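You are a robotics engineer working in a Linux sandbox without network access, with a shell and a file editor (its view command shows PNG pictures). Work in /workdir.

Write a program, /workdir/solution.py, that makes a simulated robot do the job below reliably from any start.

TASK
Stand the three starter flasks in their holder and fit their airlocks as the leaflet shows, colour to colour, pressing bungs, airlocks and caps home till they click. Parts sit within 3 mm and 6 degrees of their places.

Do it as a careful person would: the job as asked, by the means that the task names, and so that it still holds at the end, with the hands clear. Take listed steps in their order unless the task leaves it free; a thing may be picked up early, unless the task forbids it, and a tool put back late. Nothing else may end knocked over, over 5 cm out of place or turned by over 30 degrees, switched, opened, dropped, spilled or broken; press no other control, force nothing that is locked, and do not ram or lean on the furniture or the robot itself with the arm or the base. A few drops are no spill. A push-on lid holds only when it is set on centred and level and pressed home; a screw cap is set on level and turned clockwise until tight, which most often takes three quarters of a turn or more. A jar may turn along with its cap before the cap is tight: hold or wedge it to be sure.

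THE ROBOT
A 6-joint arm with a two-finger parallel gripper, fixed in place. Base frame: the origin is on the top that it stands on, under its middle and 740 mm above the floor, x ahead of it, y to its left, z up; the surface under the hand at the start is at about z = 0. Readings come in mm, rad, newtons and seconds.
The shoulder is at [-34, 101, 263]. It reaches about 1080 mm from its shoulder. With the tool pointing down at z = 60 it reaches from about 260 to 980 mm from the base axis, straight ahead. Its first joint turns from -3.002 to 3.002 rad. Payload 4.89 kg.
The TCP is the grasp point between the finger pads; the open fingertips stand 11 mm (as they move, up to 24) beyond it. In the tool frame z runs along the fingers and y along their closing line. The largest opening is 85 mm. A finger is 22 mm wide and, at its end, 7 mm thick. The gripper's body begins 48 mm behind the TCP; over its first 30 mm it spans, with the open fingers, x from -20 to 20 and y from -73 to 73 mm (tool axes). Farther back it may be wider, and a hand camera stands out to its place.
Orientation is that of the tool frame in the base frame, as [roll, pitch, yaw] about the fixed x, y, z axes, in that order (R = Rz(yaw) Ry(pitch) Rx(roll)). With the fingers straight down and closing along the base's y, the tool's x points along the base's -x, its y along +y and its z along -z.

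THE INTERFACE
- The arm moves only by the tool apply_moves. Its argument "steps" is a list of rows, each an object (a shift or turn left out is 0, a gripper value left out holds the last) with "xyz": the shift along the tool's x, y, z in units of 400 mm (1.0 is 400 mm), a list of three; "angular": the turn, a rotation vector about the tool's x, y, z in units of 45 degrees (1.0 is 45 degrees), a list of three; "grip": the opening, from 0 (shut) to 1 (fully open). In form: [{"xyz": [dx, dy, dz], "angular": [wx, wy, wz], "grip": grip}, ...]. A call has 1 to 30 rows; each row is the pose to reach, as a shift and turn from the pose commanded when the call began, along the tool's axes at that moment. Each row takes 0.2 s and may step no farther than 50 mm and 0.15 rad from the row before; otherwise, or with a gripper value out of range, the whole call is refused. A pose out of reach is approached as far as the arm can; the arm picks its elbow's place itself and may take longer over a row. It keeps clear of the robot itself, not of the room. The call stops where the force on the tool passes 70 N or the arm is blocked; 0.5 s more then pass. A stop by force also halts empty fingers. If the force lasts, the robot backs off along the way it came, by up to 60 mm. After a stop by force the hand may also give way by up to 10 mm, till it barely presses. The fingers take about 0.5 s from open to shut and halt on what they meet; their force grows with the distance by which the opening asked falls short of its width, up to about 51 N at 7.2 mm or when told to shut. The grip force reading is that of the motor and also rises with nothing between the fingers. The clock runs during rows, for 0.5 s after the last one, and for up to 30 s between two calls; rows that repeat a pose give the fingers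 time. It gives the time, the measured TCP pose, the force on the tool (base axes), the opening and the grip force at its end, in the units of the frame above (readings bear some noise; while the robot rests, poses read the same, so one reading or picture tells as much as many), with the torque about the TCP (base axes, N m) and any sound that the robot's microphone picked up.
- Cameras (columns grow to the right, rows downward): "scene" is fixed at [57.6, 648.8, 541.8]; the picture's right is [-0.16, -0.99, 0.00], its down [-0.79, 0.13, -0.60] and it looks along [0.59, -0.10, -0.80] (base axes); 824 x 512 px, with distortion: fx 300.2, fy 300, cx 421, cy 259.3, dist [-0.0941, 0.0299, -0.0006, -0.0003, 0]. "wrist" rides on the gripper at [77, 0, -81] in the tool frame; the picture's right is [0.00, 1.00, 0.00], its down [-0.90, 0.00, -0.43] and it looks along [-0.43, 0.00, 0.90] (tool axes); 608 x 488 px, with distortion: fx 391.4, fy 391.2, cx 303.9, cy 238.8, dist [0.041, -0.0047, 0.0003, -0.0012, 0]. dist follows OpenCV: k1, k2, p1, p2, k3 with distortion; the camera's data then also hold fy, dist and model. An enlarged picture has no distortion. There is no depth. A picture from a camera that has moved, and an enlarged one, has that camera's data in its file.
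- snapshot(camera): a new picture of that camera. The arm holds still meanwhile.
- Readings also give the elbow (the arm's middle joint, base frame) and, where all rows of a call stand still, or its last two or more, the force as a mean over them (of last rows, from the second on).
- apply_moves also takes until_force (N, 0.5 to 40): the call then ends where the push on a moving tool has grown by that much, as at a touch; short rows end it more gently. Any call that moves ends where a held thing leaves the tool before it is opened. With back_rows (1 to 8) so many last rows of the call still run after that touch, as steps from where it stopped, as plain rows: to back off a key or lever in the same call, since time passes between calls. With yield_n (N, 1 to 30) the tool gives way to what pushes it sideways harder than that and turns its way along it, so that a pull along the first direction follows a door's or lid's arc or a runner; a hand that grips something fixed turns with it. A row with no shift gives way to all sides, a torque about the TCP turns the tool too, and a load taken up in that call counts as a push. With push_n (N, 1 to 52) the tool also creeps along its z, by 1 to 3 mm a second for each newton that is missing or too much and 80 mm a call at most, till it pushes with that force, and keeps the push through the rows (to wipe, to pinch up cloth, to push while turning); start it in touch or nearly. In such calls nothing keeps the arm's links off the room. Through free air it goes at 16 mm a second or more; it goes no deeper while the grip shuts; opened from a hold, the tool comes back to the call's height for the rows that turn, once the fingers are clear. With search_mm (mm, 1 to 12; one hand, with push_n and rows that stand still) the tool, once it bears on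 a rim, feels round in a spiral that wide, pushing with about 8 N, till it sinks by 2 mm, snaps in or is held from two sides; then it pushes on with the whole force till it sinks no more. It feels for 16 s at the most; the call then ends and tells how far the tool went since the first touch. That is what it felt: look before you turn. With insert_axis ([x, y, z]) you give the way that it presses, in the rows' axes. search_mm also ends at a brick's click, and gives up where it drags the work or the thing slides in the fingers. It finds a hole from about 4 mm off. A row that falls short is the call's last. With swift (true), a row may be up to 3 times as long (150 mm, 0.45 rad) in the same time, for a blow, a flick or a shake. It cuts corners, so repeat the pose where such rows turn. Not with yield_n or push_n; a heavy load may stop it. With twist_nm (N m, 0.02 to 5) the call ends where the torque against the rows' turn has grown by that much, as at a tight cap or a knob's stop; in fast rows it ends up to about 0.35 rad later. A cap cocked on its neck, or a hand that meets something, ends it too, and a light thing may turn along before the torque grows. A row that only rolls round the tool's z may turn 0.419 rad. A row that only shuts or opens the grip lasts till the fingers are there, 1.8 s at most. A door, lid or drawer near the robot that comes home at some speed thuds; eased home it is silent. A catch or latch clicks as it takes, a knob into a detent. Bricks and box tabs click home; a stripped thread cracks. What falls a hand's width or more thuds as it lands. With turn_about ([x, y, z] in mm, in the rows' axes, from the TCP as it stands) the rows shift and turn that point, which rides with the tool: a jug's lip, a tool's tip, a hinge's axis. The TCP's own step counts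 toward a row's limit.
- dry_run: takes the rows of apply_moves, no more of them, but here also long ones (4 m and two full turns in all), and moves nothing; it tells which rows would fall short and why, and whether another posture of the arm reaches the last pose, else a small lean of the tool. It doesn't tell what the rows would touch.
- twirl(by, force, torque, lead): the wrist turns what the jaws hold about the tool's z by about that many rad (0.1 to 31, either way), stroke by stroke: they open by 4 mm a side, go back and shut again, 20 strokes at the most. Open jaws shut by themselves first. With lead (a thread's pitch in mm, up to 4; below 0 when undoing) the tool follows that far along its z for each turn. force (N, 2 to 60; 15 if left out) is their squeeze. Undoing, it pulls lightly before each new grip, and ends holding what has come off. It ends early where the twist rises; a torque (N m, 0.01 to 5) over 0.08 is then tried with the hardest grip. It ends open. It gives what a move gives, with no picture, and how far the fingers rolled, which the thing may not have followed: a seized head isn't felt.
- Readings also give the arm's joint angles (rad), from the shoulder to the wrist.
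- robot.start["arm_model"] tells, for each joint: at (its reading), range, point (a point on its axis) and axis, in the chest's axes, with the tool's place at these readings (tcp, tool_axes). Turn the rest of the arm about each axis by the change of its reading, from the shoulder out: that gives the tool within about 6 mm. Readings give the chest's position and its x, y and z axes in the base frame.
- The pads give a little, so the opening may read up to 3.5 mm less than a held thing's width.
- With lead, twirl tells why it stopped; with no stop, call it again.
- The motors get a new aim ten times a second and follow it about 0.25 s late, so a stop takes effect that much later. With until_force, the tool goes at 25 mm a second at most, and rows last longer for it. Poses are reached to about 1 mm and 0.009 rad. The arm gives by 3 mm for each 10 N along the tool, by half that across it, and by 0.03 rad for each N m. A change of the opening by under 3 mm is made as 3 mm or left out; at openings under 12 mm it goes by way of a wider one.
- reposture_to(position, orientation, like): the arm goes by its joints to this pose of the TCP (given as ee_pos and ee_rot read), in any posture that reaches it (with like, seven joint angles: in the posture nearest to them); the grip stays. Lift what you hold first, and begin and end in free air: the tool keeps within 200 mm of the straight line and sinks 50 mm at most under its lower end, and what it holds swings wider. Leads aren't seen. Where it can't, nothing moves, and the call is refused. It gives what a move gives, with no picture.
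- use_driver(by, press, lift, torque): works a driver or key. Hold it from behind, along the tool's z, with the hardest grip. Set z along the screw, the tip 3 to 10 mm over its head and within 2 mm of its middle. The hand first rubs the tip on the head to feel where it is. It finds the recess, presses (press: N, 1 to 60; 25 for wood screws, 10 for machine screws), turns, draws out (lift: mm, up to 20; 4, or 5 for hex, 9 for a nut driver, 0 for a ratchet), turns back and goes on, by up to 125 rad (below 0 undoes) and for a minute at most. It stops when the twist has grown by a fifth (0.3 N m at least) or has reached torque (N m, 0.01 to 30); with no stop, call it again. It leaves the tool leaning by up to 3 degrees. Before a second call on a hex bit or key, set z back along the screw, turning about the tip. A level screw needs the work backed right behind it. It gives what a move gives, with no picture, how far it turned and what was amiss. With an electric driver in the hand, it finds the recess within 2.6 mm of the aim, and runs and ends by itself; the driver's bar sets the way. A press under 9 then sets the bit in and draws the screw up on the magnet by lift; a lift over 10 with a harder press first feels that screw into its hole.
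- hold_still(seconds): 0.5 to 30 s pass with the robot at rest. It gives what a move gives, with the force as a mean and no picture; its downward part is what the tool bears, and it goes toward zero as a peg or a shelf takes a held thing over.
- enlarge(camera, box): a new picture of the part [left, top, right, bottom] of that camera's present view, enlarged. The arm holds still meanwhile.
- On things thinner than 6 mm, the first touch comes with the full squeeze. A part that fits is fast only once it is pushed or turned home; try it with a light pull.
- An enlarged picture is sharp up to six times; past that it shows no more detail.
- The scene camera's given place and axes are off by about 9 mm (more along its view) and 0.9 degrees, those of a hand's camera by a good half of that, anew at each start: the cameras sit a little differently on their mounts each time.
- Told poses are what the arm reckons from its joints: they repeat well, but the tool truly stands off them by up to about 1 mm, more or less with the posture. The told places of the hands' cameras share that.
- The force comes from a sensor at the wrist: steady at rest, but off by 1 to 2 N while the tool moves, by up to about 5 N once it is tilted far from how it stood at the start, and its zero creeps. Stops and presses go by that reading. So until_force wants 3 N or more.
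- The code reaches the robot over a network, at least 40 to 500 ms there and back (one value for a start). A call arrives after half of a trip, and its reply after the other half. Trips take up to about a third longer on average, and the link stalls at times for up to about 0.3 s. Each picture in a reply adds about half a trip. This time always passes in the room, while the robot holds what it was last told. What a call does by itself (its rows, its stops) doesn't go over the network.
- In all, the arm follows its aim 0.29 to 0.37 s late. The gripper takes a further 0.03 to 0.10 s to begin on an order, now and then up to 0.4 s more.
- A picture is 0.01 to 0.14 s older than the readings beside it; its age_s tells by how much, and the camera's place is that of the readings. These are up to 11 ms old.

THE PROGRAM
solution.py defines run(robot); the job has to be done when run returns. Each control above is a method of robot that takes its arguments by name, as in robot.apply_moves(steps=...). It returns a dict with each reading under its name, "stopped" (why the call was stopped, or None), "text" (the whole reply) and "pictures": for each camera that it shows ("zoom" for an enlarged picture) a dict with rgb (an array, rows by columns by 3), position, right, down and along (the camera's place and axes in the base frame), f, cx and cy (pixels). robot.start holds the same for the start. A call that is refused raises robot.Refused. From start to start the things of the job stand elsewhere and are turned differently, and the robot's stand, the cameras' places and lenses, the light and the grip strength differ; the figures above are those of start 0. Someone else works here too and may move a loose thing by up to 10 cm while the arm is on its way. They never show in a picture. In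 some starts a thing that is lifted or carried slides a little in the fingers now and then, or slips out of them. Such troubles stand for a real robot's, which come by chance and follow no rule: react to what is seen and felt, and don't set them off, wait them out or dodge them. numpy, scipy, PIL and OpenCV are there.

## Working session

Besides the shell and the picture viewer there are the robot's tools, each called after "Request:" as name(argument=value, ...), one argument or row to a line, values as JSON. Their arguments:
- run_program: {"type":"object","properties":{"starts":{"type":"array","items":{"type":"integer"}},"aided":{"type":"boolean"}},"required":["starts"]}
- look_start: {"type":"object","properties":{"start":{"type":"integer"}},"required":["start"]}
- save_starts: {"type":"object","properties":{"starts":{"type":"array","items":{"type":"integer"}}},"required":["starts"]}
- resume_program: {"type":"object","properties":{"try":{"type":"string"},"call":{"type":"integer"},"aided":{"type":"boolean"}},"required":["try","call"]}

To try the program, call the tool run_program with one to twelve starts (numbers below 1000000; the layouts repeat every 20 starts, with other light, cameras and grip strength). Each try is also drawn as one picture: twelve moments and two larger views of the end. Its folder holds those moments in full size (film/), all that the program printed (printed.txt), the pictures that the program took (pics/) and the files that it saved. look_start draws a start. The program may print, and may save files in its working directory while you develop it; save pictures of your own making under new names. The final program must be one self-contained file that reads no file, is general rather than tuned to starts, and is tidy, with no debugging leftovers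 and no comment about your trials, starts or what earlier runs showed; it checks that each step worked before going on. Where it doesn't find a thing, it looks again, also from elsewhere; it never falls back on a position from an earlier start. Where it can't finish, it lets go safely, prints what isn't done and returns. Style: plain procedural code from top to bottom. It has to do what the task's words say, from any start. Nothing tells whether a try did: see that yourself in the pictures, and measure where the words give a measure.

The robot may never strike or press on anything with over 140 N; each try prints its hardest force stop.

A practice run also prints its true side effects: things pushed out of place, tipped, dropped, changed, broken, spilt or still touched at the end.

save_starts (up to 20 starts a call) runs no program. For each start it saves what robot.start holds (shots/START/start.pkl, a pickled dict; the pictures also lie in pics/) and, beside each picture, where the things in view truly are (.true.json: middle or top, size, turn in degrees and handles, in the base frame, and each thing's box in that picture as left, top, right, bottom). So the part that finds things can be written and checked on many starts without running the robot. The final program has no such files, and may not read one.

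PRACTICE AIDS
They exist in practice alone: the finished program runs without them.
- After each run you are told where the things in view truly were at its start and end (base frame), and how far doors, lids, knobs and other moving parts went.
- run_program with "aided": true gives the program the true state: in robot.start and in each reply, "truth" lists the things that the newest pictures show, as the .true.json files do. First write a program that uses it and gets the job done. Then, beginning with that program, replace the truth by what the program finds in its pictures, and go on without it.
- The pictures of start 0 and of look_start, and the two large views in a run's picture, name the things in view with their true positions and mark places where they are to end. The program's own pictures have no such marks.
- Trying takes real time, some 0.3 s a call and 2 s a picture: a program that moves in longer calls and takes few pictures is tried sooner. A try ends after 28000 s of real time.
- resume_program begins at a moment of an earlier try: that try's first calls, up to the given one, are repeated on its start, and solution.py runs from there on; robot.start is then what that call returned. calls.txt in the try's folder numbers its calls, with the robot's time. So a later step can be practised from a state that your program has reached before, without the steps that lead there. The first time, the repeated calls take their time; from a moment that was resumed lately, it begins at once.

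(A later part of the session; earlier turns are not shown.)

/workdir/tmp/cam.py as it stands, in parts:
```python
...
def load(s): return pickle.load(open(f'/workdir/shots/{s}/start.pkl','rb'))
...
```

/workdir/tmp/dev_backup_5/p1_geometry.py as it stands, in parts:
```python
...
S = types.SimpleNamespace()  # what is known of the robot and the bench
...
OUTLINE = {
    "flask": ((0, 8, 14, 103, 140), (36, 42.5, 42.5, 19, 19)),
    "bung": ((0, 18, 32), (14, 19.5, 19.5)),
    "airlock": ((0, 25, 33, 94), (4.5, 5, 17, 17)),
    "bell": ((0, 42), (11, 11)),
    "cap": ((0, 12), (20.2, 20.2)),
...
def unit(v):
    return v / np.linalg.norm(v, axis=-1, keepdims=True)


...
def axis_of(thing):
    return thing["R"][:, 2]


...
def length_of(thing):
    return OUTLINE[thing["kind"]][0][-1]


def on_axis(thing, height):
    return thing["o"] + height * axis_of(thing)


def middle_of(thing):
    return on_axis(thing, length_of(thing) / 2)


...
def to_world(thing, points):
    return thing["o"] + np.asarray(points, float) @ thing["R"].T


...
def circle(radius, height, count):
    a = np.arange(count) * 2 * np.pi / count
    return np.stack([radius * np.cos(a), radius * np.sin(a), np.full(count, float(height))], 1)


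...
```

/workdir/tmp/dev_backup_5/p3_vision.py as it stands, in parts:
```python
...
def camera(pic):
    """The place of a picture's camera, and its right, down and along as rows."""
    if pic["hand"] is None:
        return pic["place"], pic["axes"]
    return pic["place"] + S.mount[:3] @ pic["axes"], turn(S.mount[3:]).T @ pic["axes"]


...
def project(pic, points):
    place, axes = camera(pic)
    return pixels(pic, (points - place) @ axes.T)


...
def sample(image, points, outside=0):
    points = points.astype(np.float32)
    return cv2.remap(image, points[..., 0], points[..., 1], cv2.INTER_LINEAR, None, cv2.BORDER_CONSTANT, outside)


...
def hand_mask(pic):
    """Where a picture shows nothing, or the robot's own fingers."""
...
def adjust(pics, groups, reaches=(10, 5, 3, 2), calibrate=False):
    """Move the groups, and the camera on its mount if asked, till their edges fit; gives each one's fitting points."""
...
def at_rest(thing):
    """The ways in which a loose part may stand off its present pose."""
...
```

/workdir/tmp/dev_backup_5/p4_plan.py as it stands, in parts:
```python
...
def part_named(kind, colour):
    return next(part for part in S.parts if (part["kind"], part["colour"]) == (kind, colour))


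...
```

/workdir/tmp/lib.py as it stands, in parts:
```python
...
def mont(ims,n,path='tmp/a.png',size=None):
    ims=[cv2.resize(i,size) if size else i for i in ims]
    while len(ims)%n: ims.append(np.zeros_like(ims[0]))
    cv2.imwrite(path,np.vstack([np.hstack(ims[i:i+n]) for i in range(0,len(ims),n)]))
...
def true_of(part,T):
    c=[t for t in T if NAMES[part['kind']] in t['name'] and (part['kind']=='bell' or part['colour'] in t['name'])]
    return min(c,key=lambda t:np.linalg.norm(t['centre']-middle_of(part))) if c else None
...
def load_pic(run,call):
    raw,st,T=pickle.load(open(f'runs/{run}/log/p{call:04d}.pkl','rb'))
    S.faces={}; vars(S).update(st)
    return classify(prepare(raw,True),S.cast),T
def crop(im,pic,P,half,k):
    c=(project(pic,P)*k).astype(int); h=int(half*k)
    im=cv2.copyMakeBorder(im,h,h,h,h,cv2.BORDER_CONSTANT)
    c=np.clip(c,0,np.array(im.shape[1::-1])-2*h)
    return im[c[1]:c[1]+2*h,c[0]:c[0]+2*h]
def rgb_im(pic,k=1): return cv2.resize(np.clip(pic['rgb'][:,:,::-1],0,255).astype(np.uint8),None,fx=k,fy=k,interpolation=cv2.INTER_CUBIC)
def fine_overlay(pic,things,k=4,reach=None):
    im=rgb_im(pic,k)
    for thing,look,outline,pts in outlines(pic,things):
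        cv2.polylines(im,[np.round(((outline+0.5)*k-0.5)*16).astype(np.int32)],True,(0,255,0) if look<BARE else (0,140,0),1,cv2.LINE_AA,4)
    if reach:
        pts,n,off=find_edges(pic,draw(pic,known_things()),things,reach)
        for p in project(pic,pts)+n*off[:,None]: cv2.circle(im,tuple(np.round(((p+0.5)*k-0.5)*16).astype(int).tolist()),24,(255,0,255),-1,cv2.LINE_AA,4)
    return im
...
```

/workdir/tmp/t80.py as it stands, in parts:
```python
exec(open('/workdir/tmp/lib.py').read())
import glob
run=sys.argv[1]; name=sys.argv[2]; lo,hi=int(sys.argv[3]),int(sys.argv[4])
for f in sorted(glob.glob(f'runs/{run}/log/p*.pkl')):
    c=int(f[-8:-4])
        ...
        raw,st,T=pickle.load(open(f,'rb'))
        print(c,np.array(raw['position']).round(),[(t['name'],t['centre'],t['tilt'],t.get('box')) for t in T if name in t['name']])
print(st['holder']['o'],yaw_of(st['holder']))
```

View /workdir/tmp/a.png

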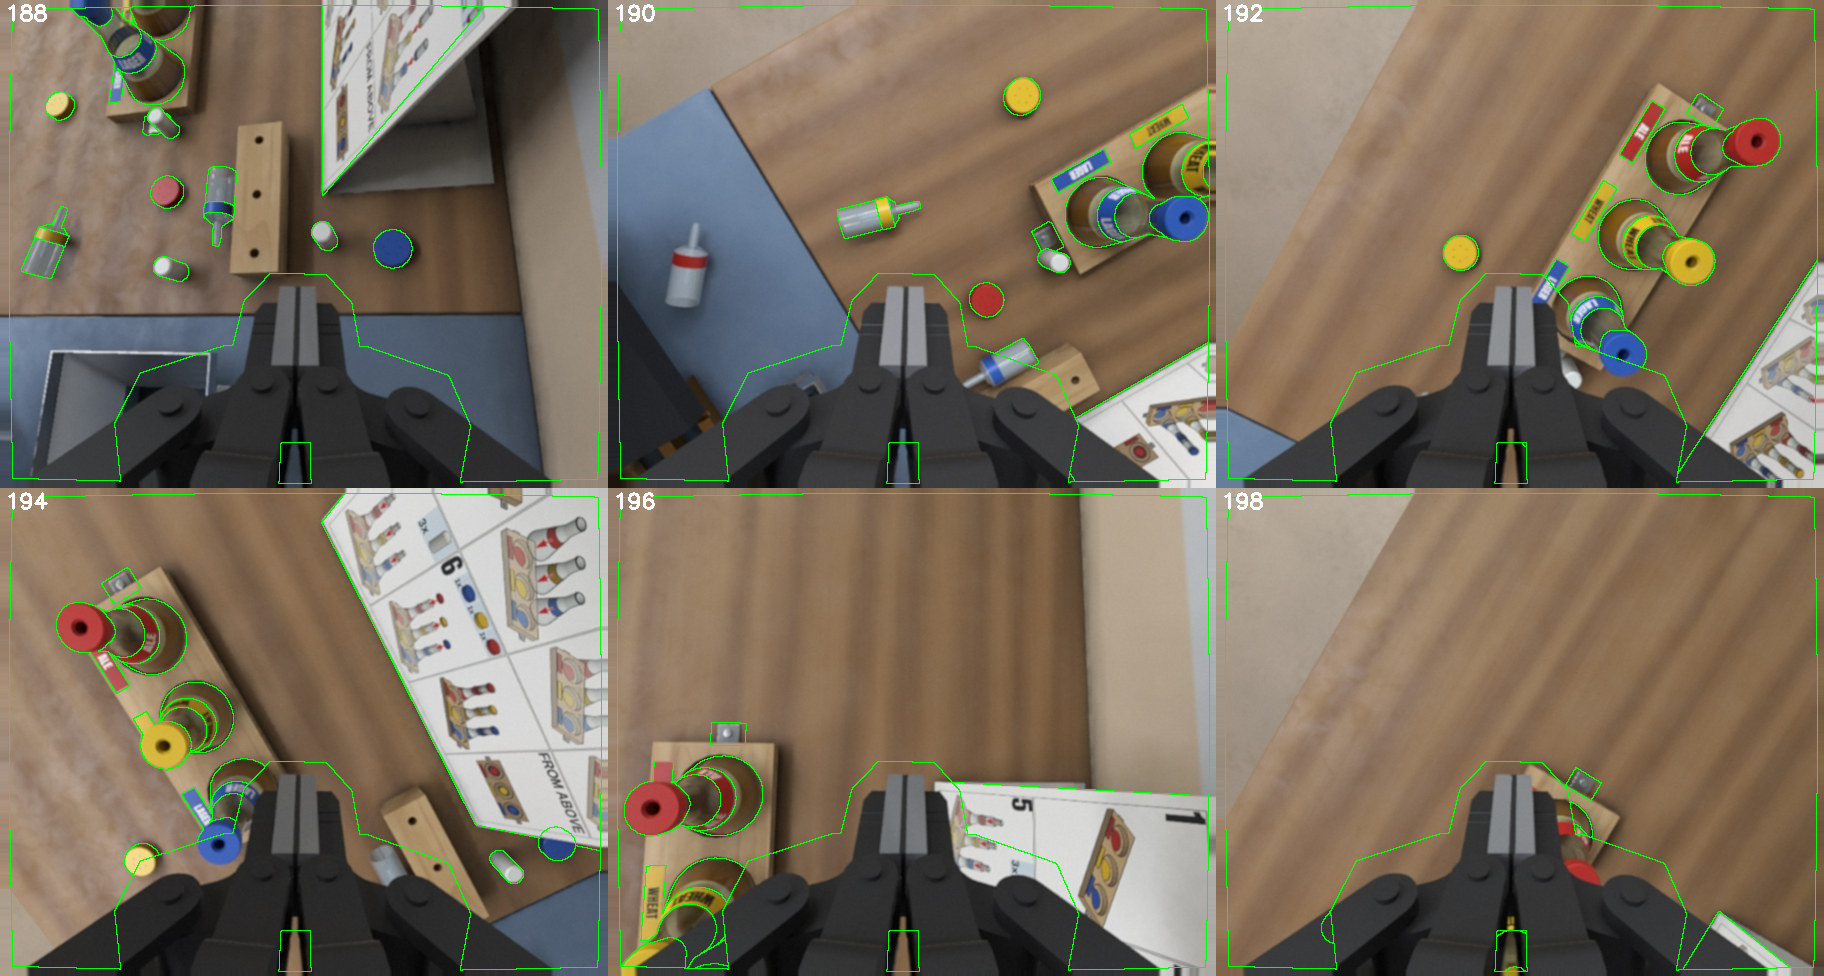

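```bash
cd /workdir; for s in 146 148 152 151; do echo "=== $s"; grep -v '^    ' runs/068_start$s/printed.txt | cut -c1-160; done
```

```text
=== 146
INJECTED ('flask', 'yellow') 63 [ 93.4 477.  106.7] 0.0
yellow flask: the arm was stopped on its way (injected drop)
yellow flask: there is no room to take it
yellow flask: there is no room to take it
yellow flask: there is no room to take it
yellow flask: there is no room to take it
yellow flask: there is no room to take it
red flask: it slipped from the fingers
INJECTED ('bung', 'blue') 120 [ 85.9 686.4 184.6] 0.0
blue bung: the arm was stopped on its way (injected drop)
bell: there is no room to take it
bell: there is no room to take it
bell: there is no room to take it
bell: there is no room to take it
bell: there is no room to take it
END red tilt 0 [6.0, 146.0] centre in holder [ 0.2 -0.2 76. ] est [ 0.  -0.2 76. ]
END yellow tilt 91 [-20.0, 101.0] centre in holder [-135.1  189.8   40. ] est [-136.5  189.7   31.1]
END blue tilt 0 [6.0, 146.0] centre in holder [ 0.2  0.1 76. ] est [-0.4  0.3 75.8]
cpu 92
Not done: yellow flask, yellow bung, yellow airlock, red bell, yellow bell, red cap, yellow cap
=== 148
INJECTED ('airlock', 'red') 178 [-13.8 727.6 282.6] 0.0
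red airlock: the arm was stopped on its way (injected drop)
INJECTED ('bell', 'red') 240 [168.1 515.7 262.6] 0.0
bell: the arm was stopped on its way (injected drop)
bell: the fingers met something
bell: the arm was stopped on its way (out of reach)
bell: it did not go in
bell: it did not go in
bell: it did not go in
bell: it is not where it was seen
INJECTED ('cap', 'blue') 351 [376.9 641.1 266.4] 0.0
blue cap: the arm was stopped on its way (injected drop)
END red tilt 0 [6.0, 146.0] centre in holder [ 0.5  1.5 76. ] est [-1.  -0.2 75.2]
END yellow tilt 4 [5.0, 152.0] centre in holder [ 4.5  3.8 78. ] est [ 3.7  1.6 77.9]
END blue tilt 0 [6.0, 146.0] centre in holder [ 1.5  2.1 76. ] est [ 0.7 -0.9 76. ]
cpu 55
Not done: red bell, red cap
=== 152
INJECTED ('flask', 'blue') 30 [ 104.7 -362.1   87.4] 0.0
blue flask: the arm was stopped on its way (injected drop)
blue flask: there is no room to take it
blue flask: there is no room to take it
blue flask: it was not found
blue flask: there is no room to take it
blue flask: it was not found
blue flask: there is no room to take it
INJECTED ('bung', 'yellow') 128 [ 248.  -501.8  116.7] 0.0
yellow bung: the arm was stopped on its way (injected drop)
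INJECTED ('bell', 'yellow') 213 [ 220.2 -647.8  264.9] 0.0
bell: the arm was stopped on its way (injected drop)
bell: it is not to be seen in its place
END red tilt 0 [6.0, 146.0] centre in holder [-0.1 -0.4 76. ] est [-0.2 -1.  75.7]
END yellow tilt 6 [4.0, 154.0] centre in holder [ 2.8  1.8 79. ] est [ 3.8  0.6 78.7]
END blue tilt 0 [0.0, 140.0] centre in holder [-204.9 -225.3   70. ] est [-205.4 -225.1   70. ]
cpu 76
Not done: blue flask, blue bung, blue airlock, blue bell, blue cap
=== 151
INJECTED ('flask', 'yellow') 83 [257.6 463.8  73.6] 0.0
yellow flask: the arm was stopped on its way (injected drop)
INJECTED ('bung', 'red') 196 [244.6 662.6 264.6] 0.0
red bung: the arm was stopped on its way (injected drop)
yellow cap: it did not go in
yellow cap: it did not go in
INJECTED ('cap', 'red') 410 [425.5 673.1 182.9] 0.0
red cap: the arm was stopped on its way (injected drop)
END red tilt 0 [6.0, 146.0] centre in holder [ 0.5 -1.8 76. ] est [ 1.2 -1.7 75.9]
END yellow tilt 4 [5.0, 152.0] centre in holder [ 3.5  0.2 78. ] est [ 3.9  0.7 79.2]
END blue tilt 0 [6.0, 146.0] centre in holder [-0.5  0.2 76. ] est [ 0.6  0.7 75.9]
cpu 61
All three flasks stand in the holder with their airlocks fitted.
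```

View /workdir/runs/068_start146/film.png

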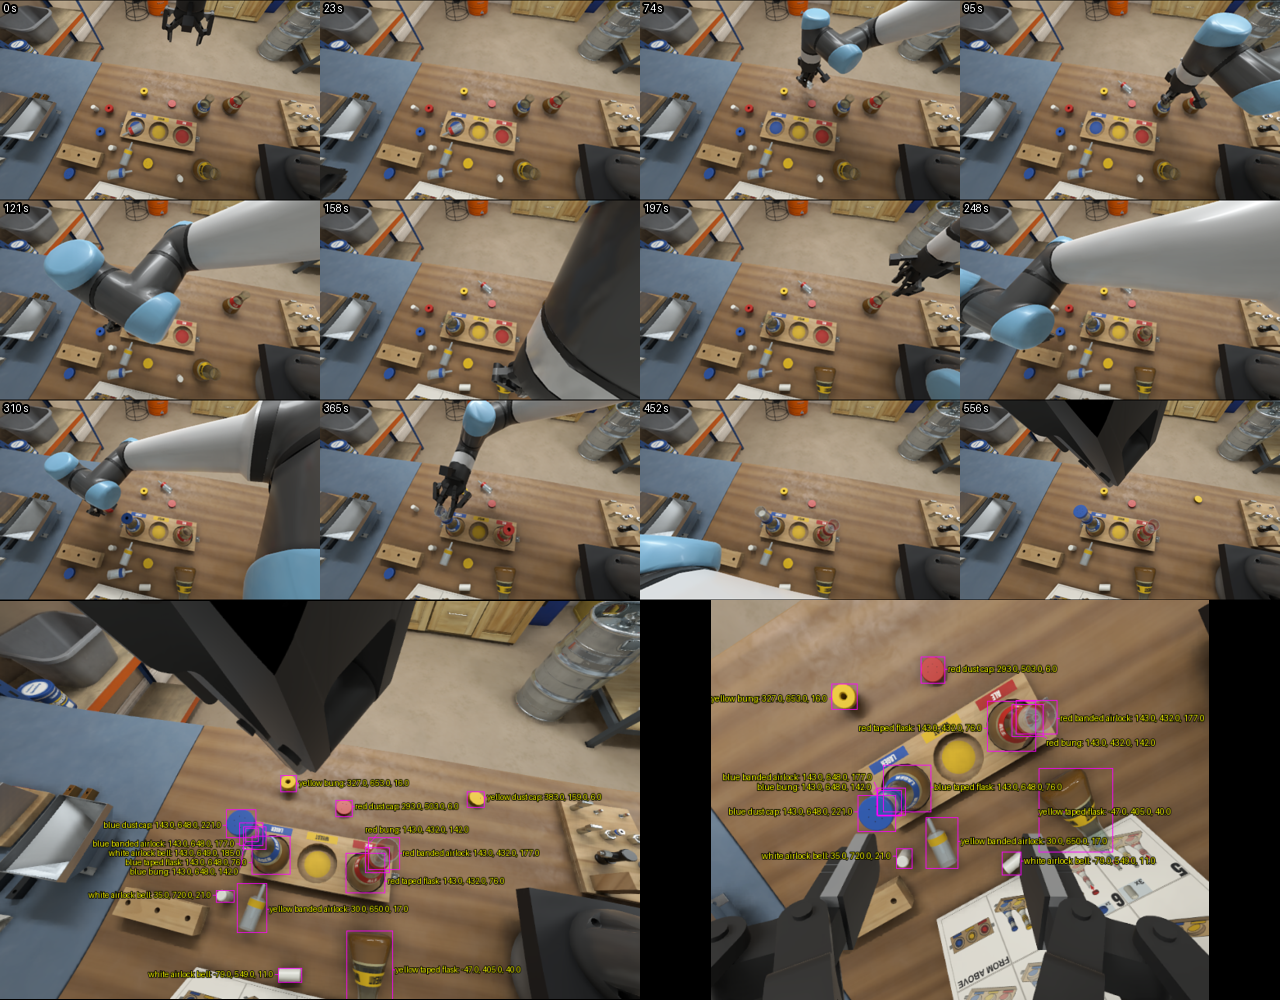

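```bash
cd /workdir; grep -v '^    ' runs/068_start148/full.txt | sed -n '/INJECTED (.bell/,/INJECTED (.cap/p' | cut -c1-230
```

```text
INJECTED ('bell', 'red') 240 [168.1 515.7 262.6] 0.0
  RECOVER bell 240 [168.4 516.1 321. ] 0.0
  SEARCH bell 241
  plan: none for bell
  plan: none for bell
  plan bell: lean -105 lowest 12 cost 57+141 open 27.0 away [-26.5 -17.2  62.5]
== aside bell red call 247 t 401.3 cpu 41
  plan bell: lean -105 lowest 12 cost 57+141 open 27.0 away [-26.5 -17.2  62.5]
  look 249: moved 0 [bell est [167.4 415.3  11. ] tilt 90.0 err [ 0.4 -1.7  1. ] true tilt 90 z [0.0, 21.0]]
  RECOVER bell 251 [158.8 413.5  31. ] 26.7
  SEARCH bell 252
  plan: none for bell
  plan: none for bell
  plan bell: lean 90 lowest 12 cost 54+110 open 27.0 away [-26.8   0.9  64.7]
== aside bell red call 258 t 421.1 cpu 43
  plan bell: lean 90 lowest 12 cost 54+110 open 27.0 away [-26.8   0.9  64.7]
  look 260: moved 0 [bell est [166.9 415.9  11. ] tilt 90.0 err [-0.1 -1.1  1. ] true tilt 90 z [0.0, 21.0]]
  load 267: shift [-0.2  0.  -0.5] turn [-0. -0. -0.] [bell est [365.6 258.1  56.9] tilt 90.3 err [ 0.6 -1.9 -0.1] true tilt 90 z [44.0, 69.0]] [red airlock est [243.1 429.7 176.5] tilt 0.0]
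  look 272: moved 0 [bell est [364.9 256.2  11. ] tilt 90.0 err [ 0.9 -1.8  1. ] true tilt 90 z [0.0, 21.0]]
  done [bell est [366.  257.2  11. ] tilt 90.0 err [ 2.  -0.8  1. ] true tilt 90 z [0.0, 21.0]]
  plan: none for bell
  plan: none for bell
  plan bell: lean -90 lowest 12 cost 54+0 open 39.5 away [-1.5  2.2 70. ]
== aside bell red call 274 t 449.7 cpu 45
  plan bell: lean -90 lowest 12 cost 54+0 open 39.5 away [-1.5  2.2 70. ]
  look 276: moved 0 [bell est [364.  256.7  11. ] tilt 90.0 err [ 0.  -1.3  1. ] true tilt 90 z [0.0, 21.0]]
  load 282: shift [-0.5 -0.1 -0. ] turn [0.  0.  0.1] [bell est [484.6 278.4  56.8] tilt 90.0 err [-0.4 -0.6  0.8] true tilt 90 z [45.0, 67.0]] [red airlock est [243.1 429.7 176.5] tilt 0.0]
  look 287: moved 0 [bell est [484.5 278.   11. ] tilt 90.0 err [ 0.5 -1.   1. ] true tilt 90 z [0.0, 21.0]]
  done [bell est [483.4 277.   11. ] tilt 90.0 err [-0.6 -2.   1. ] true tilt 90 z [0.0, 21.0]]
  plan bell: lean 65 lowest 31 cost 47+4 open 39.5 away [25.7 14.7 63.4]
== fit bell red call 289 t 472.8 cpu 46
  plan bell: lean 65 lowest 31 cost 47+4 open 39.5 away [25.7 14.7 63.4]
  RECOVER bell 290 [359.5 242.2 147.6] 39.6
  SEARCH bell 290
  plan bell: lean -65 lowest 31 cost 47+5 open 39.5 away [-25.7 -14.6  63.4]
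== fit bell red call 296 t 481.9 cpu 47
  plan bell: lean -65 lowest 31 cost 47+5 open 39.5 away [-25.7 -14.6  63.4]
  look 298: moved 99 [bell est [483.6 277.6  11. ] tilt 90.0 err [-0.4 -1.4  1. ] true tilt 90 z [0.0, 21.0]]
  plan bell: lean 65 lowest 31 cost 47+3 open 39.5 away [25.6 14.8 63.4]
  look 300: moved 0 [bell est [485.4 278.9  11. ] tilt 90.0 err [ 1.4 -0.1  1. ] true tilt 90 z [0.0, 21.0]]
  load 306: shift [ 0.4 -0.2  0.1] turn [ 0.1 -0.  -0.2] [bell est [243.6 429.1 259.4] tilt 0.4 err [ 0.6 -1.9 -0.6] true tilt 179 z [239.0, 281.0]] [red airlock est [243.9 429.5 176.4] tilt 0.1 err [ 0.9 -1.5 -0.6] true tilt 0 z 
  RECOVER bell 309 [258.5 421.2 254.7] 22.0
== fit bell red call 310 t 507.5 cpu 48
  load 312: shift [ 0.  0. -0.] turn [ 0.1 -0.1 -0.2] [bell est [244.5 429.1 260.2] tilt 0.6 err [ 0.5 -1.9 -0.8] true tilt 179 z [240.0, 282.0]] [red airlock est [244.  429.4 176.3] tilt 0.1 err [ 1.  -1.6 -0.7] true tilt 0 z [13
  RECOVER bell 315 [257.5 421.1 254.6] 22.0
== fit bell red call 316 t 514.2 cpu 48
  load 318: shift [-0.   0.1 -0. ] turn [ 0.  -0.  -0.1] [bell est [244.2 427.8 260.7] tilt 0.1 err [ 0.2 -2.2 -0.3] true tilt 180 z [240.0, 282.0]] [red airlock est [244.1 429.  176.3] tilt 0.2 err [ 1.1 -2.  -0.7] true tilt 0 z 
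  RECOVER bell 321 [257.8 420.9 254.5] 22.0
== aside bell red call 322 t 520.8 cpu 48
  load 324: shift [ 0.2  0.  -0.3] turn [ 0.1 -0.  -0.2] [bell est [486.2 279.   57.5] tilt 90.0 err [ 1.2 -0.   0.5] true tilt 90 z [46.0, 68.0]] [red airlock est [244.1 429.  176.3] tilt 0.2]
  look 329: moved 0 [bell est [485.8 278.8  11. ] tilt 90.0 err [ 0.8 -0.2  1. ] true tilt 90 z [0.0, 21.0]]
  done [bell est [487.8 278.7  11. ] tilt 90.0 err [ 2.8 -0.3  1. ] true tilt 90 z [0.0, 21.0]]
  plan bell: lean -65 lowest 31 cost 47+5 open 39.5 away [-25.7 -14.7  63.4]
  plan bell: lean -65 lowest 22 cost 27+3 open 39.5 away [-25.7 -14.7  63.4]
== aside bell red call 331 t 536.4 cpu 49
  plan bell: lean -65 lowest 22 cost 27+3 open 39.5 away [-25.7 -14.7  63.4]
  look 333: moved 99 [bell est [483.2 277.4  11. ] tilt 90.0 err [-1.8 -1.6  1. ] true tilt 90 z [0.0, 21.0]]
  plan bell: lean -65 lowest 22 cost 27+103 open 39.5 away [29.8  7.3 62.9]
  look 335: moved 99 [bell est [487.8 279.   11. ] tilt 90.0 err [2.8 0.  1. ] true tilt 90 z [0.0, 21.0]]
  plan bell: lean -65 lowest 22 cost 27+3 open 39.5 away [-25.7 -14.6  63.4]
  look 337: moved 99 [bell est [483.9 277.6  11. ] tilt 90.0 err [-1.1 -1.4  1. ] true tilt 90 z [0.0, 21.0]]
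  plan bell: lean -65 lowest 22 cost 27+103 open 39.5 away [29.8  7.3 62.9]
  look 339: moved 99 [bell est [487.8 279.3  11. ] tilt 90.0 err [2.8 0.3 1. ] true tilt 90 z [0.0, 21.0]]
  plan bell: lean -65 lowest 22 cost 27+3 open 39.5 away [-25.7 -14.6  63.4]
  look 341: moved 99 [bell est [484.1 277.7  11. ] tilt 90.0 err [-0.9 -1.3  1. ] true tilt 90 z [0.0, 21.0]]
  plan bell: lean -65 lowest 22 cost 27+103 open 39.5 away [29.8  7.3 62.9]
  look 343: moved 99 [bell est [487.7 279.1  11. ] tilt 90.0 err [2.7 0.1 1. ] true tilt 90 z [0.0, 21.0]]
  RECOVER bell 343 [533.7 293.1  89.2] 39.6
  plan blue cap: lean -12 lowest 1.5 cost 3+2 open 59 away [  8.9 -11.5  68.5]
== fit blue cap blue call 343 t 575.9 cpu 52
  plan blue cap: lean -12 lowest 1.5 cost 3+2 open 59 away [  8.9 -11.5  68.5]
  look 345: moved 0 [blue cap est [377.3 641.1   6. ] tilt 0.0 err [ 1.3 -0.9 -0. ] true tilt 0 z [0.0, 12.0]]
INJECTED ('cap', 'blue') 351 [376.9 641.1 266.4] 0.0
```

```bash
cd /workdir; grep -v '^    ' runs/068_start141/full.txt | grep -n -i "bell" | cut -c1-230 | head -60
```

```text
6:  plan bell: lean -0 lowest 33 cost 0+0 open 39.5 away [ 0.  0. 70.]
7:  plan bell: lean -12 lowest 33 cost 15+2 open 39.5 away [11.5  8.9 68.5]
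19:  plan bell: lean -0 lowest 33 cost 0+0 open 39.5 away [ 0.  0. 70.]
20:  plan bell: lean 12 lowest 33 cost 15+2 open 39.5 away [ 8.9 11.5 68.5]
31:  plan bell: lean -0 lowest 33 cost 0+0 open 39.5 away [ 0.  0. 70.]
32:  plan bell: lean 12 lowest 33 cost 15+2 open 39.5 away [10.3 10.3 68.5]
98:  plan bell: lean -0 lowest 33 cost 0+0 open 39.5 away [ 0.  0. 70.]
99:== fit bell red call 222 t 405.5 cpu 48
100:  plan bell: lean -0 lowest 33 cost 0+0 open 39.5 away [ 0.  0. 70.]
101:  look 224: moved 99 [bell est [ 721.3 -447.    21. ] tilt 0.0 err [-9.7 -2.  10. ] true tilt 90 z [-3.0, 24.0]]
102:  plan bell: lean -0 lowest 33 cost 0+40 open 39.5 away [-0. -0. 70.]
103:  look 226: moved 99 [bell est [ 723.3 -439.3   21. ] tilt 0.0 err [-7.7  5.7 10. ] true tilt 90 z [-3.0, 24.0]]
104:  plan bell: lean -0 lowest 33 cost 0+12 open 39.5 away [ 0. -0. 70.]
105:  look 228: moved 0 [bell est [ 722.8 -435.9   21. ] tilt 0.0 err [-8.2  9.1 10. ] true tilt 90 z [-3.0, 24.0]]
106:  RECOVER bell 232 [ 722.6 -435.6   57.8] 40.0
107:  SEARCH bell 233
108:  plan: none for bell
109:  plan: none for bell
110:  plan: none for bell
111:  RECOVER bell 239 [ 576.6 -488.5  103.2] 40.0
112:  SEARCH bell 239
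113:  plan: none for bell
114:  plan: none for bell
115:  plan: none for bell
116:  RECOVER bell 245 [ 576.6 -488.5  103.4] 40.0
117:  SEARCH bell 245
118:  plan: none for bell
119:  plan: none for bell
120:  plan: none for bell
121:  RECOVER bell 251 [ 577.  -488.7  104. ] 40.0
122:  SEARCH bell 251
123:  plan: none for bell
124:  plan: none for bell
125:  plan: none for bell
126:  RECOVER bell 257 [ 577.  -488.7  103.6] 40.0
127:  SEARCH bell 257
128:  plan: none for bell
129:  plan: none for bell
130:  plan: none for bell
131:  RECOVER bell 263 [ 577.5 -488.2  103.5] 40.0
132:  plan bell: lean -0 lowest 33 cost 0+0 open 39.5 away [ 0.  0. 70.]
133:== fit bell yellow call 263 t 477.3 cpu 53
134:  plan bell: lean -0 lowest 33 cost 0+0 open 39.5 away [ 0.  0. 70.]
135:  look 265: moved 0 [bell est [ 573.7 -144.3   21. ] tilt 0.0 err [ 0.7 -0.3 -0. ] true tilt 0 z [0.0, 42.0]]
136:  load 271: shift [ 1.3 -0.1 -1.2] turn [ 0.1  0.1 -0. ] [bell est [ 747.9 -264.5  261.6] tilt 4.8 err [-0.1 -0.5  0.6] true tilt 5 z [239.0, 283.0]] [yellow airlock est [ 751.5 -264.7  178.8] tilt 4.9 err [ 0.5 -0.7 -0.2] tru
137:  done NO CLICK [bell est [ 751.  -265.2  186.8] tilt 4.9 err [-1.  -0.2 -0.2] true tilt 4 z [165.0, 209.0]]
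138:  plan bell: lean -12 lowest 33 cost 15+2 open 39.5 away [12.6 -7.3 68.5]
139:== fit bell blue call 278 t 500.4 cpu 54
140:  plan bell: lean -12 lowest 33 cost 15+2 open 39.5 away [12.6 -7.3 68.5]
141:  look 280: moved 0 [bell est [ 798.6 -151.6   21. ] tilt 0.0 err [ 0.6 -0.6 -0. ] true tilt 0 z [0.0, 42.0]]
142:  load 286: shift [ 0.9 -0.1 -0.9] turn [0.  0.1 0. ] [bell est [ 652.2 -256.9  260.5] tilt 0.1 err [0.2 0.1 0.5] true tilt 0 z [238.0, 281.0]] [blue airlock est [ 653.2 -258.1  176.6] tilt 0.1 err [ 1.2 -1.1 -0.4] true tilt 0
143:  done NO CLICK [bell est [ 653.2 -258.1  184.6] tilt 0.1 err [ 0.2 -0.1 -0.4] true tilt 0 z [164.0, 206.0]]
```

```bash
cd /workdir; cat > tmp/t81.py <<'EOF'
exec(open('/workdir/tmp/lib.py').read())
run=sys.argv[1]; kind,colour=sys.argv[2:4]; ims=[]
for c in sys.argv[4:]:
    pic,T=load_pic(run,int(c)); part=part_named(kind,colour)
    t=true_of(part,T); part['state']='loose'
    adjust([pic],[at_rest(part)],(12,6,3,2))
    toward = unit(camera(pic)[0] - middle_of(part)) @ axis_of(part)
    radii = OUTLINE[part["kind"]][1][0] - np.arange(0, 8, 0.5)
    rings = project(pic, to_world(part, [circle(r, length_of(part) * (toward > 0), 24) for r in radii]))
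    light, hidden = sample(pic["light"], rings), sample(hand_mask(pic).astype(np.float32), rings, 1)
    evenness = np.median(light[7:].min(0) / (light[:7].max(0) + 1))
    im=crop(rgb_im(pic,4),pic,middle_of(part),55,4).copy()
    im2=crop(fine_overlay(pic,[part],4),pic,middle_of(part),55,4)
    cv2.putText(im,f'{c} tw {toward:.2f} ev {evenness:.2f} hid {hidden.mean():.2f}',(5,20),0,0.6,(0,255,255),2); ims+=[im,im2]
    print(c,toward,evenness,hidden.mean(),axis_of(part),t and t['yaw'])
mont(ims,4)
EOF
python tmp/t81.py 068_start148 bell red 274 289 296 298 300 331 333 335
```

```text
274 -0.8016911920530013 0.71738225 0.0 [-0.82 -0.58 -0.  ] 125.0
289 0.8054941542815349 0.7509455 0.0 [-0.87 -0.49 -0.  ] 120.0
296 0.806850478325353 0.7222651 0.0 [0.87 0.49 0.  ] 120.0
298 0.795149100576934 0.75053525 0.0 [-0.87 -0.5   0.  ] 120.0
300 0.12479482752458568 0.91643715 0.0 [ 0.87  0.5  -0.  ] 120.0
331 0.8059633392386911 0.6850972 0.0 [ 0.87  0.5  -0.  ] 120.0
333 0.7788971435930149 0.7845167 0.0 [-0.87 -0.49  0.  ] 120.0
335 0.7758004488746729 0.7458525 0.0 [ 0.87  0.49 -0.  ] 120.0
```

View /workdir/tmp/a.png

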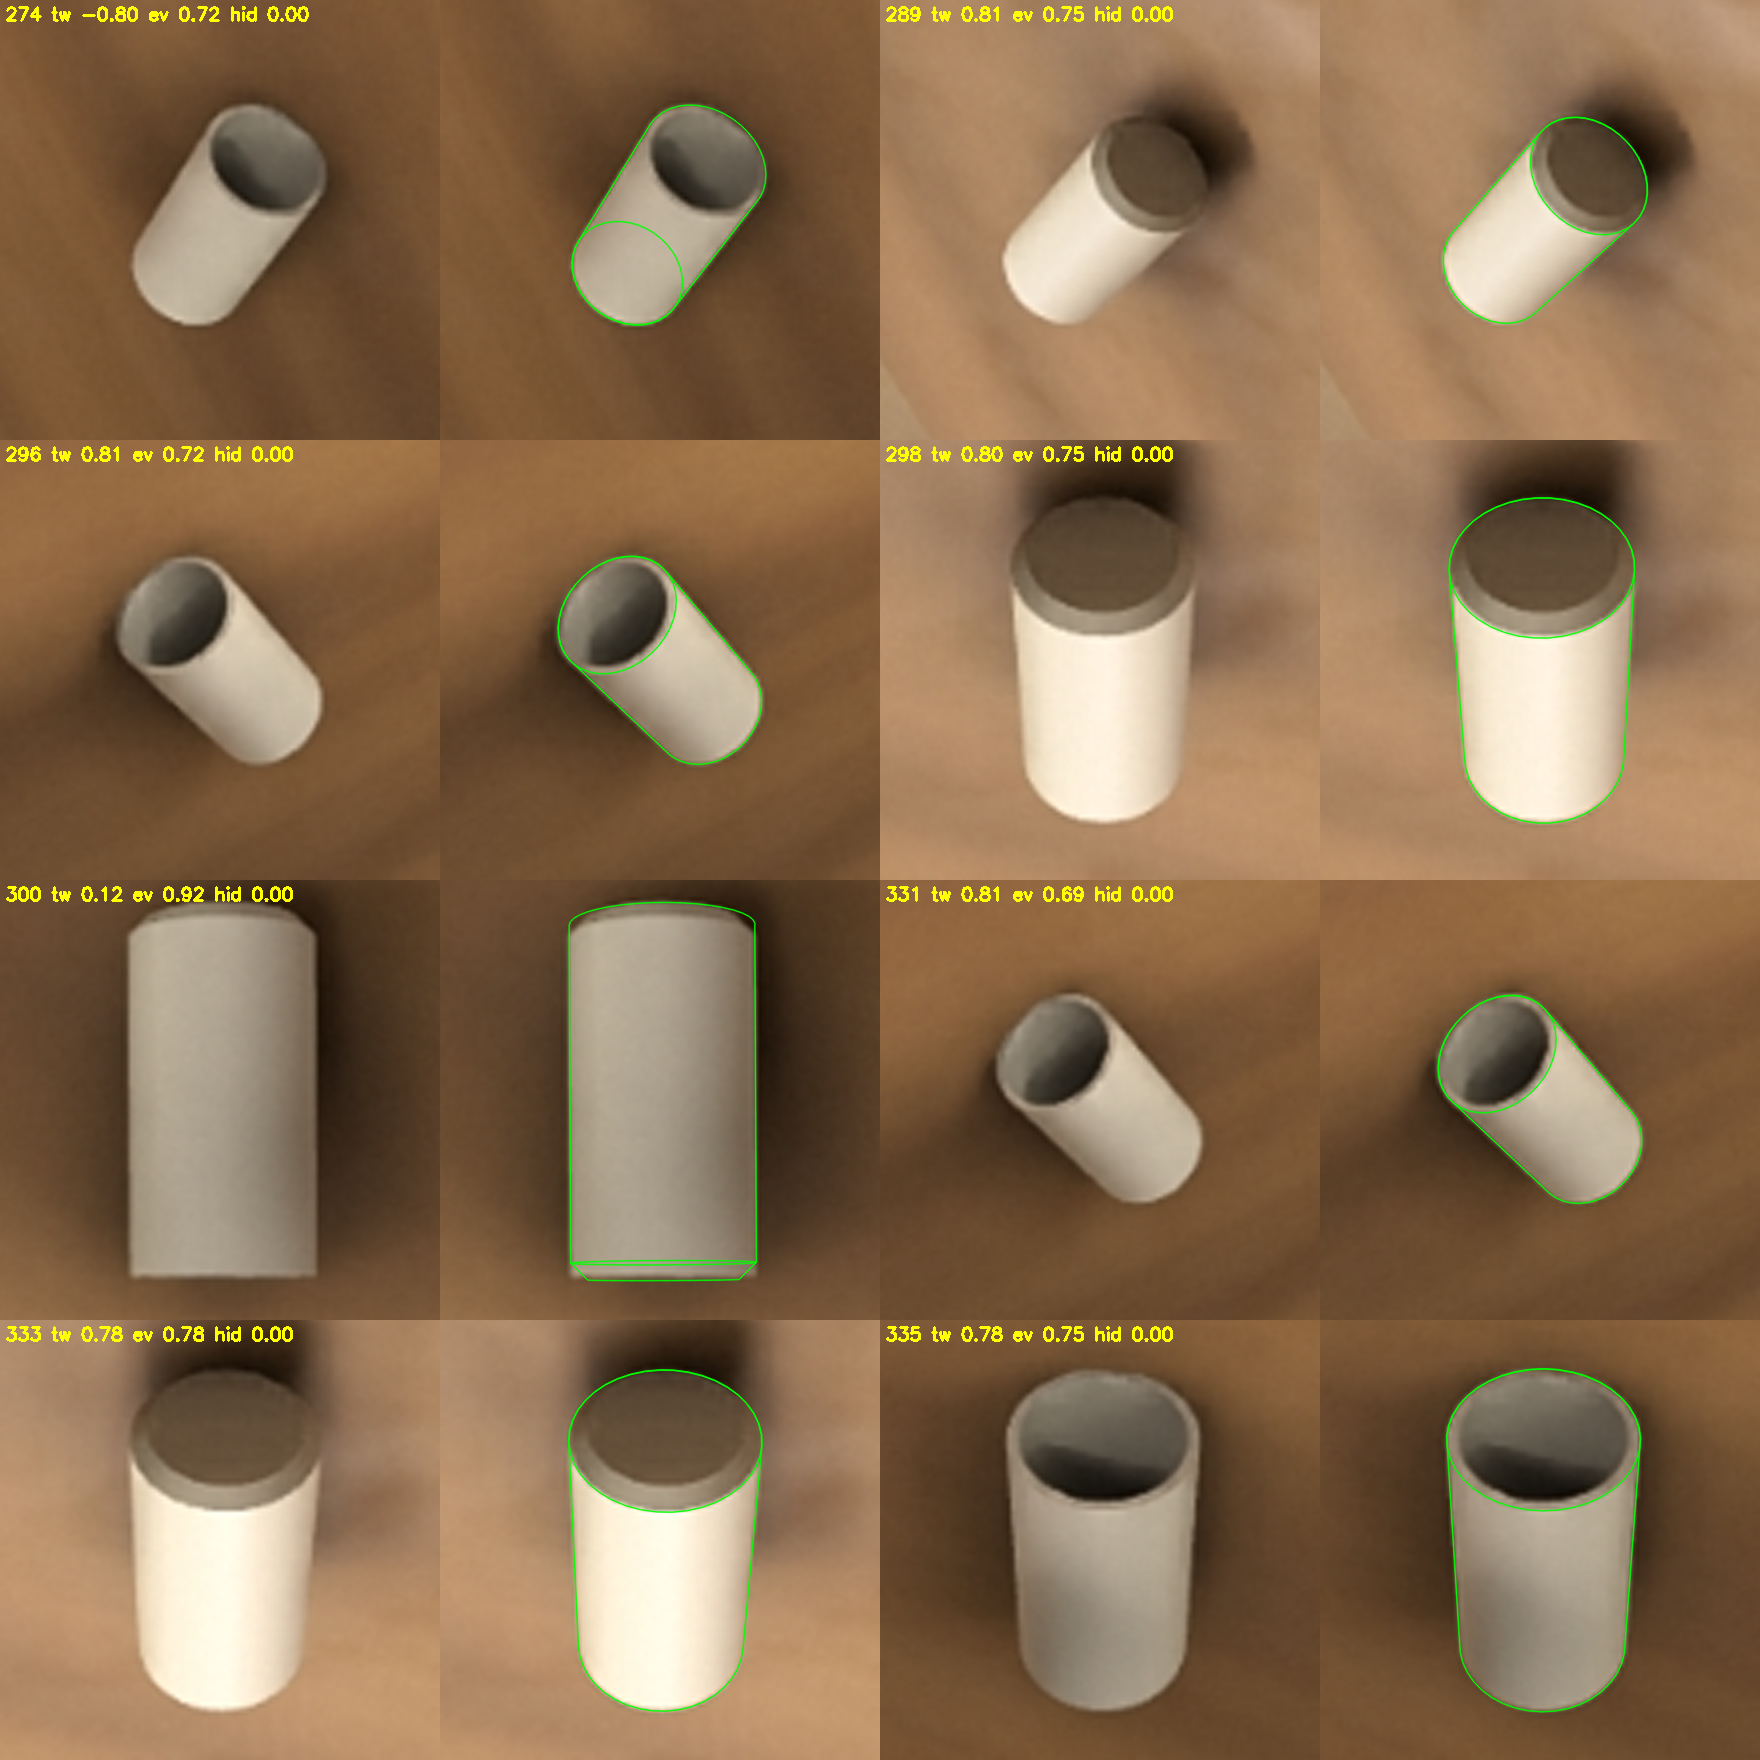

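```bash
cd /workdir; cat > tmp/t82.py <<'EOF'
exec(open('/workdir/tmp/lib.py').read())
import glob
rows=[]
for run in sorted(glob.glob('runs/06[0-8]_*')+glob.glob('runs/05[5-9]_*')):
    run=run[5:]
    for f in sorted(glob.glob(f'runs/{run}/log/p*.pkl')):
        raw,st,T=pickle.load(open(f,'rb'))
        if not st.get('parts') or st.get('held') is not None: continue
        odd=[t for t in T if ('bell' in t['name'] or 'cap' in t['name']) and t['tilt']>60 and t['centre'][2]<60 and np.linalg.norm(np.array(t['centre'])-raw['position'])<330]
        if not odd: continue
        try: pic,T=load_pic(run,int(f[-8:-4]))
        except Exception as e: continue
        for t in odd:
            kind='bell' if 'bell' in t['name'] else 'cap'
            cands=[p for p in S.parts if p['kind']==kind and np.linalg.norm(middle_of(p)-t['centre'])<6]
            if not cands: continue
            part=cands[0]; part['state']='loose'
            if (abs(axis_of(part)[2])>0.9)!=(t['tilt']>150): continue
            adjust([pic],[at_rest(part)],(12,6,3,2))
            toward = unit(camera(pic)[0] - middle_of(part)) @ axis_of(part)
            if abs(toward)<0.6: continue
            r0=OUTLINE[kind][1][0]
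            radii = r0 - np.arange(0, 10.1, 0.5)
            rings = project(pic, to_world(part, [circle(r, length_of(part) * (toward > 0), 24) for r in radii]))
            light, hidden = sample(pic["light"], rings), sample(hand_mask(pic).astype(np.float32), rings, 1)
            if hidden.mean()>0.1: continue
            ev = np.median(light[7:16].min(0) / (light[:7].max(0) + 1))
            lo,hi=np.percentile(light[8:],(10,90))
            im=cv2.resize(crop(rgb_im(pic,3),pic,on_axis(part,length_of(part)*(toward>0)),40 if kind=='bell' else 70,3),(180,180))
            cv2.putText(im,f'{ev:.2f} u{lo/hi:.2f}',(3,16),0,0.55,(0,255,255),2); cv2.putText(im,f'{run} {f[-7:-4]}',(3,174),0,0.42,(0,255,255),1)
            rows.append((kind,t['tilt']>150,lo/hi,ev,im))
rows.sort(key=lambda r:r[:3]); print(len(rows))
pickle.dump(rows,open('tmp/ends.pkl','wb'))
k=max(1,len(rows)//70+1)
mont([r[4] for r in rows[::k]],10)
EOF
time python tmp/t82.py
```

```text
60
real	0m9.720s
user	0m7.276s
sys	0m2.122s
```

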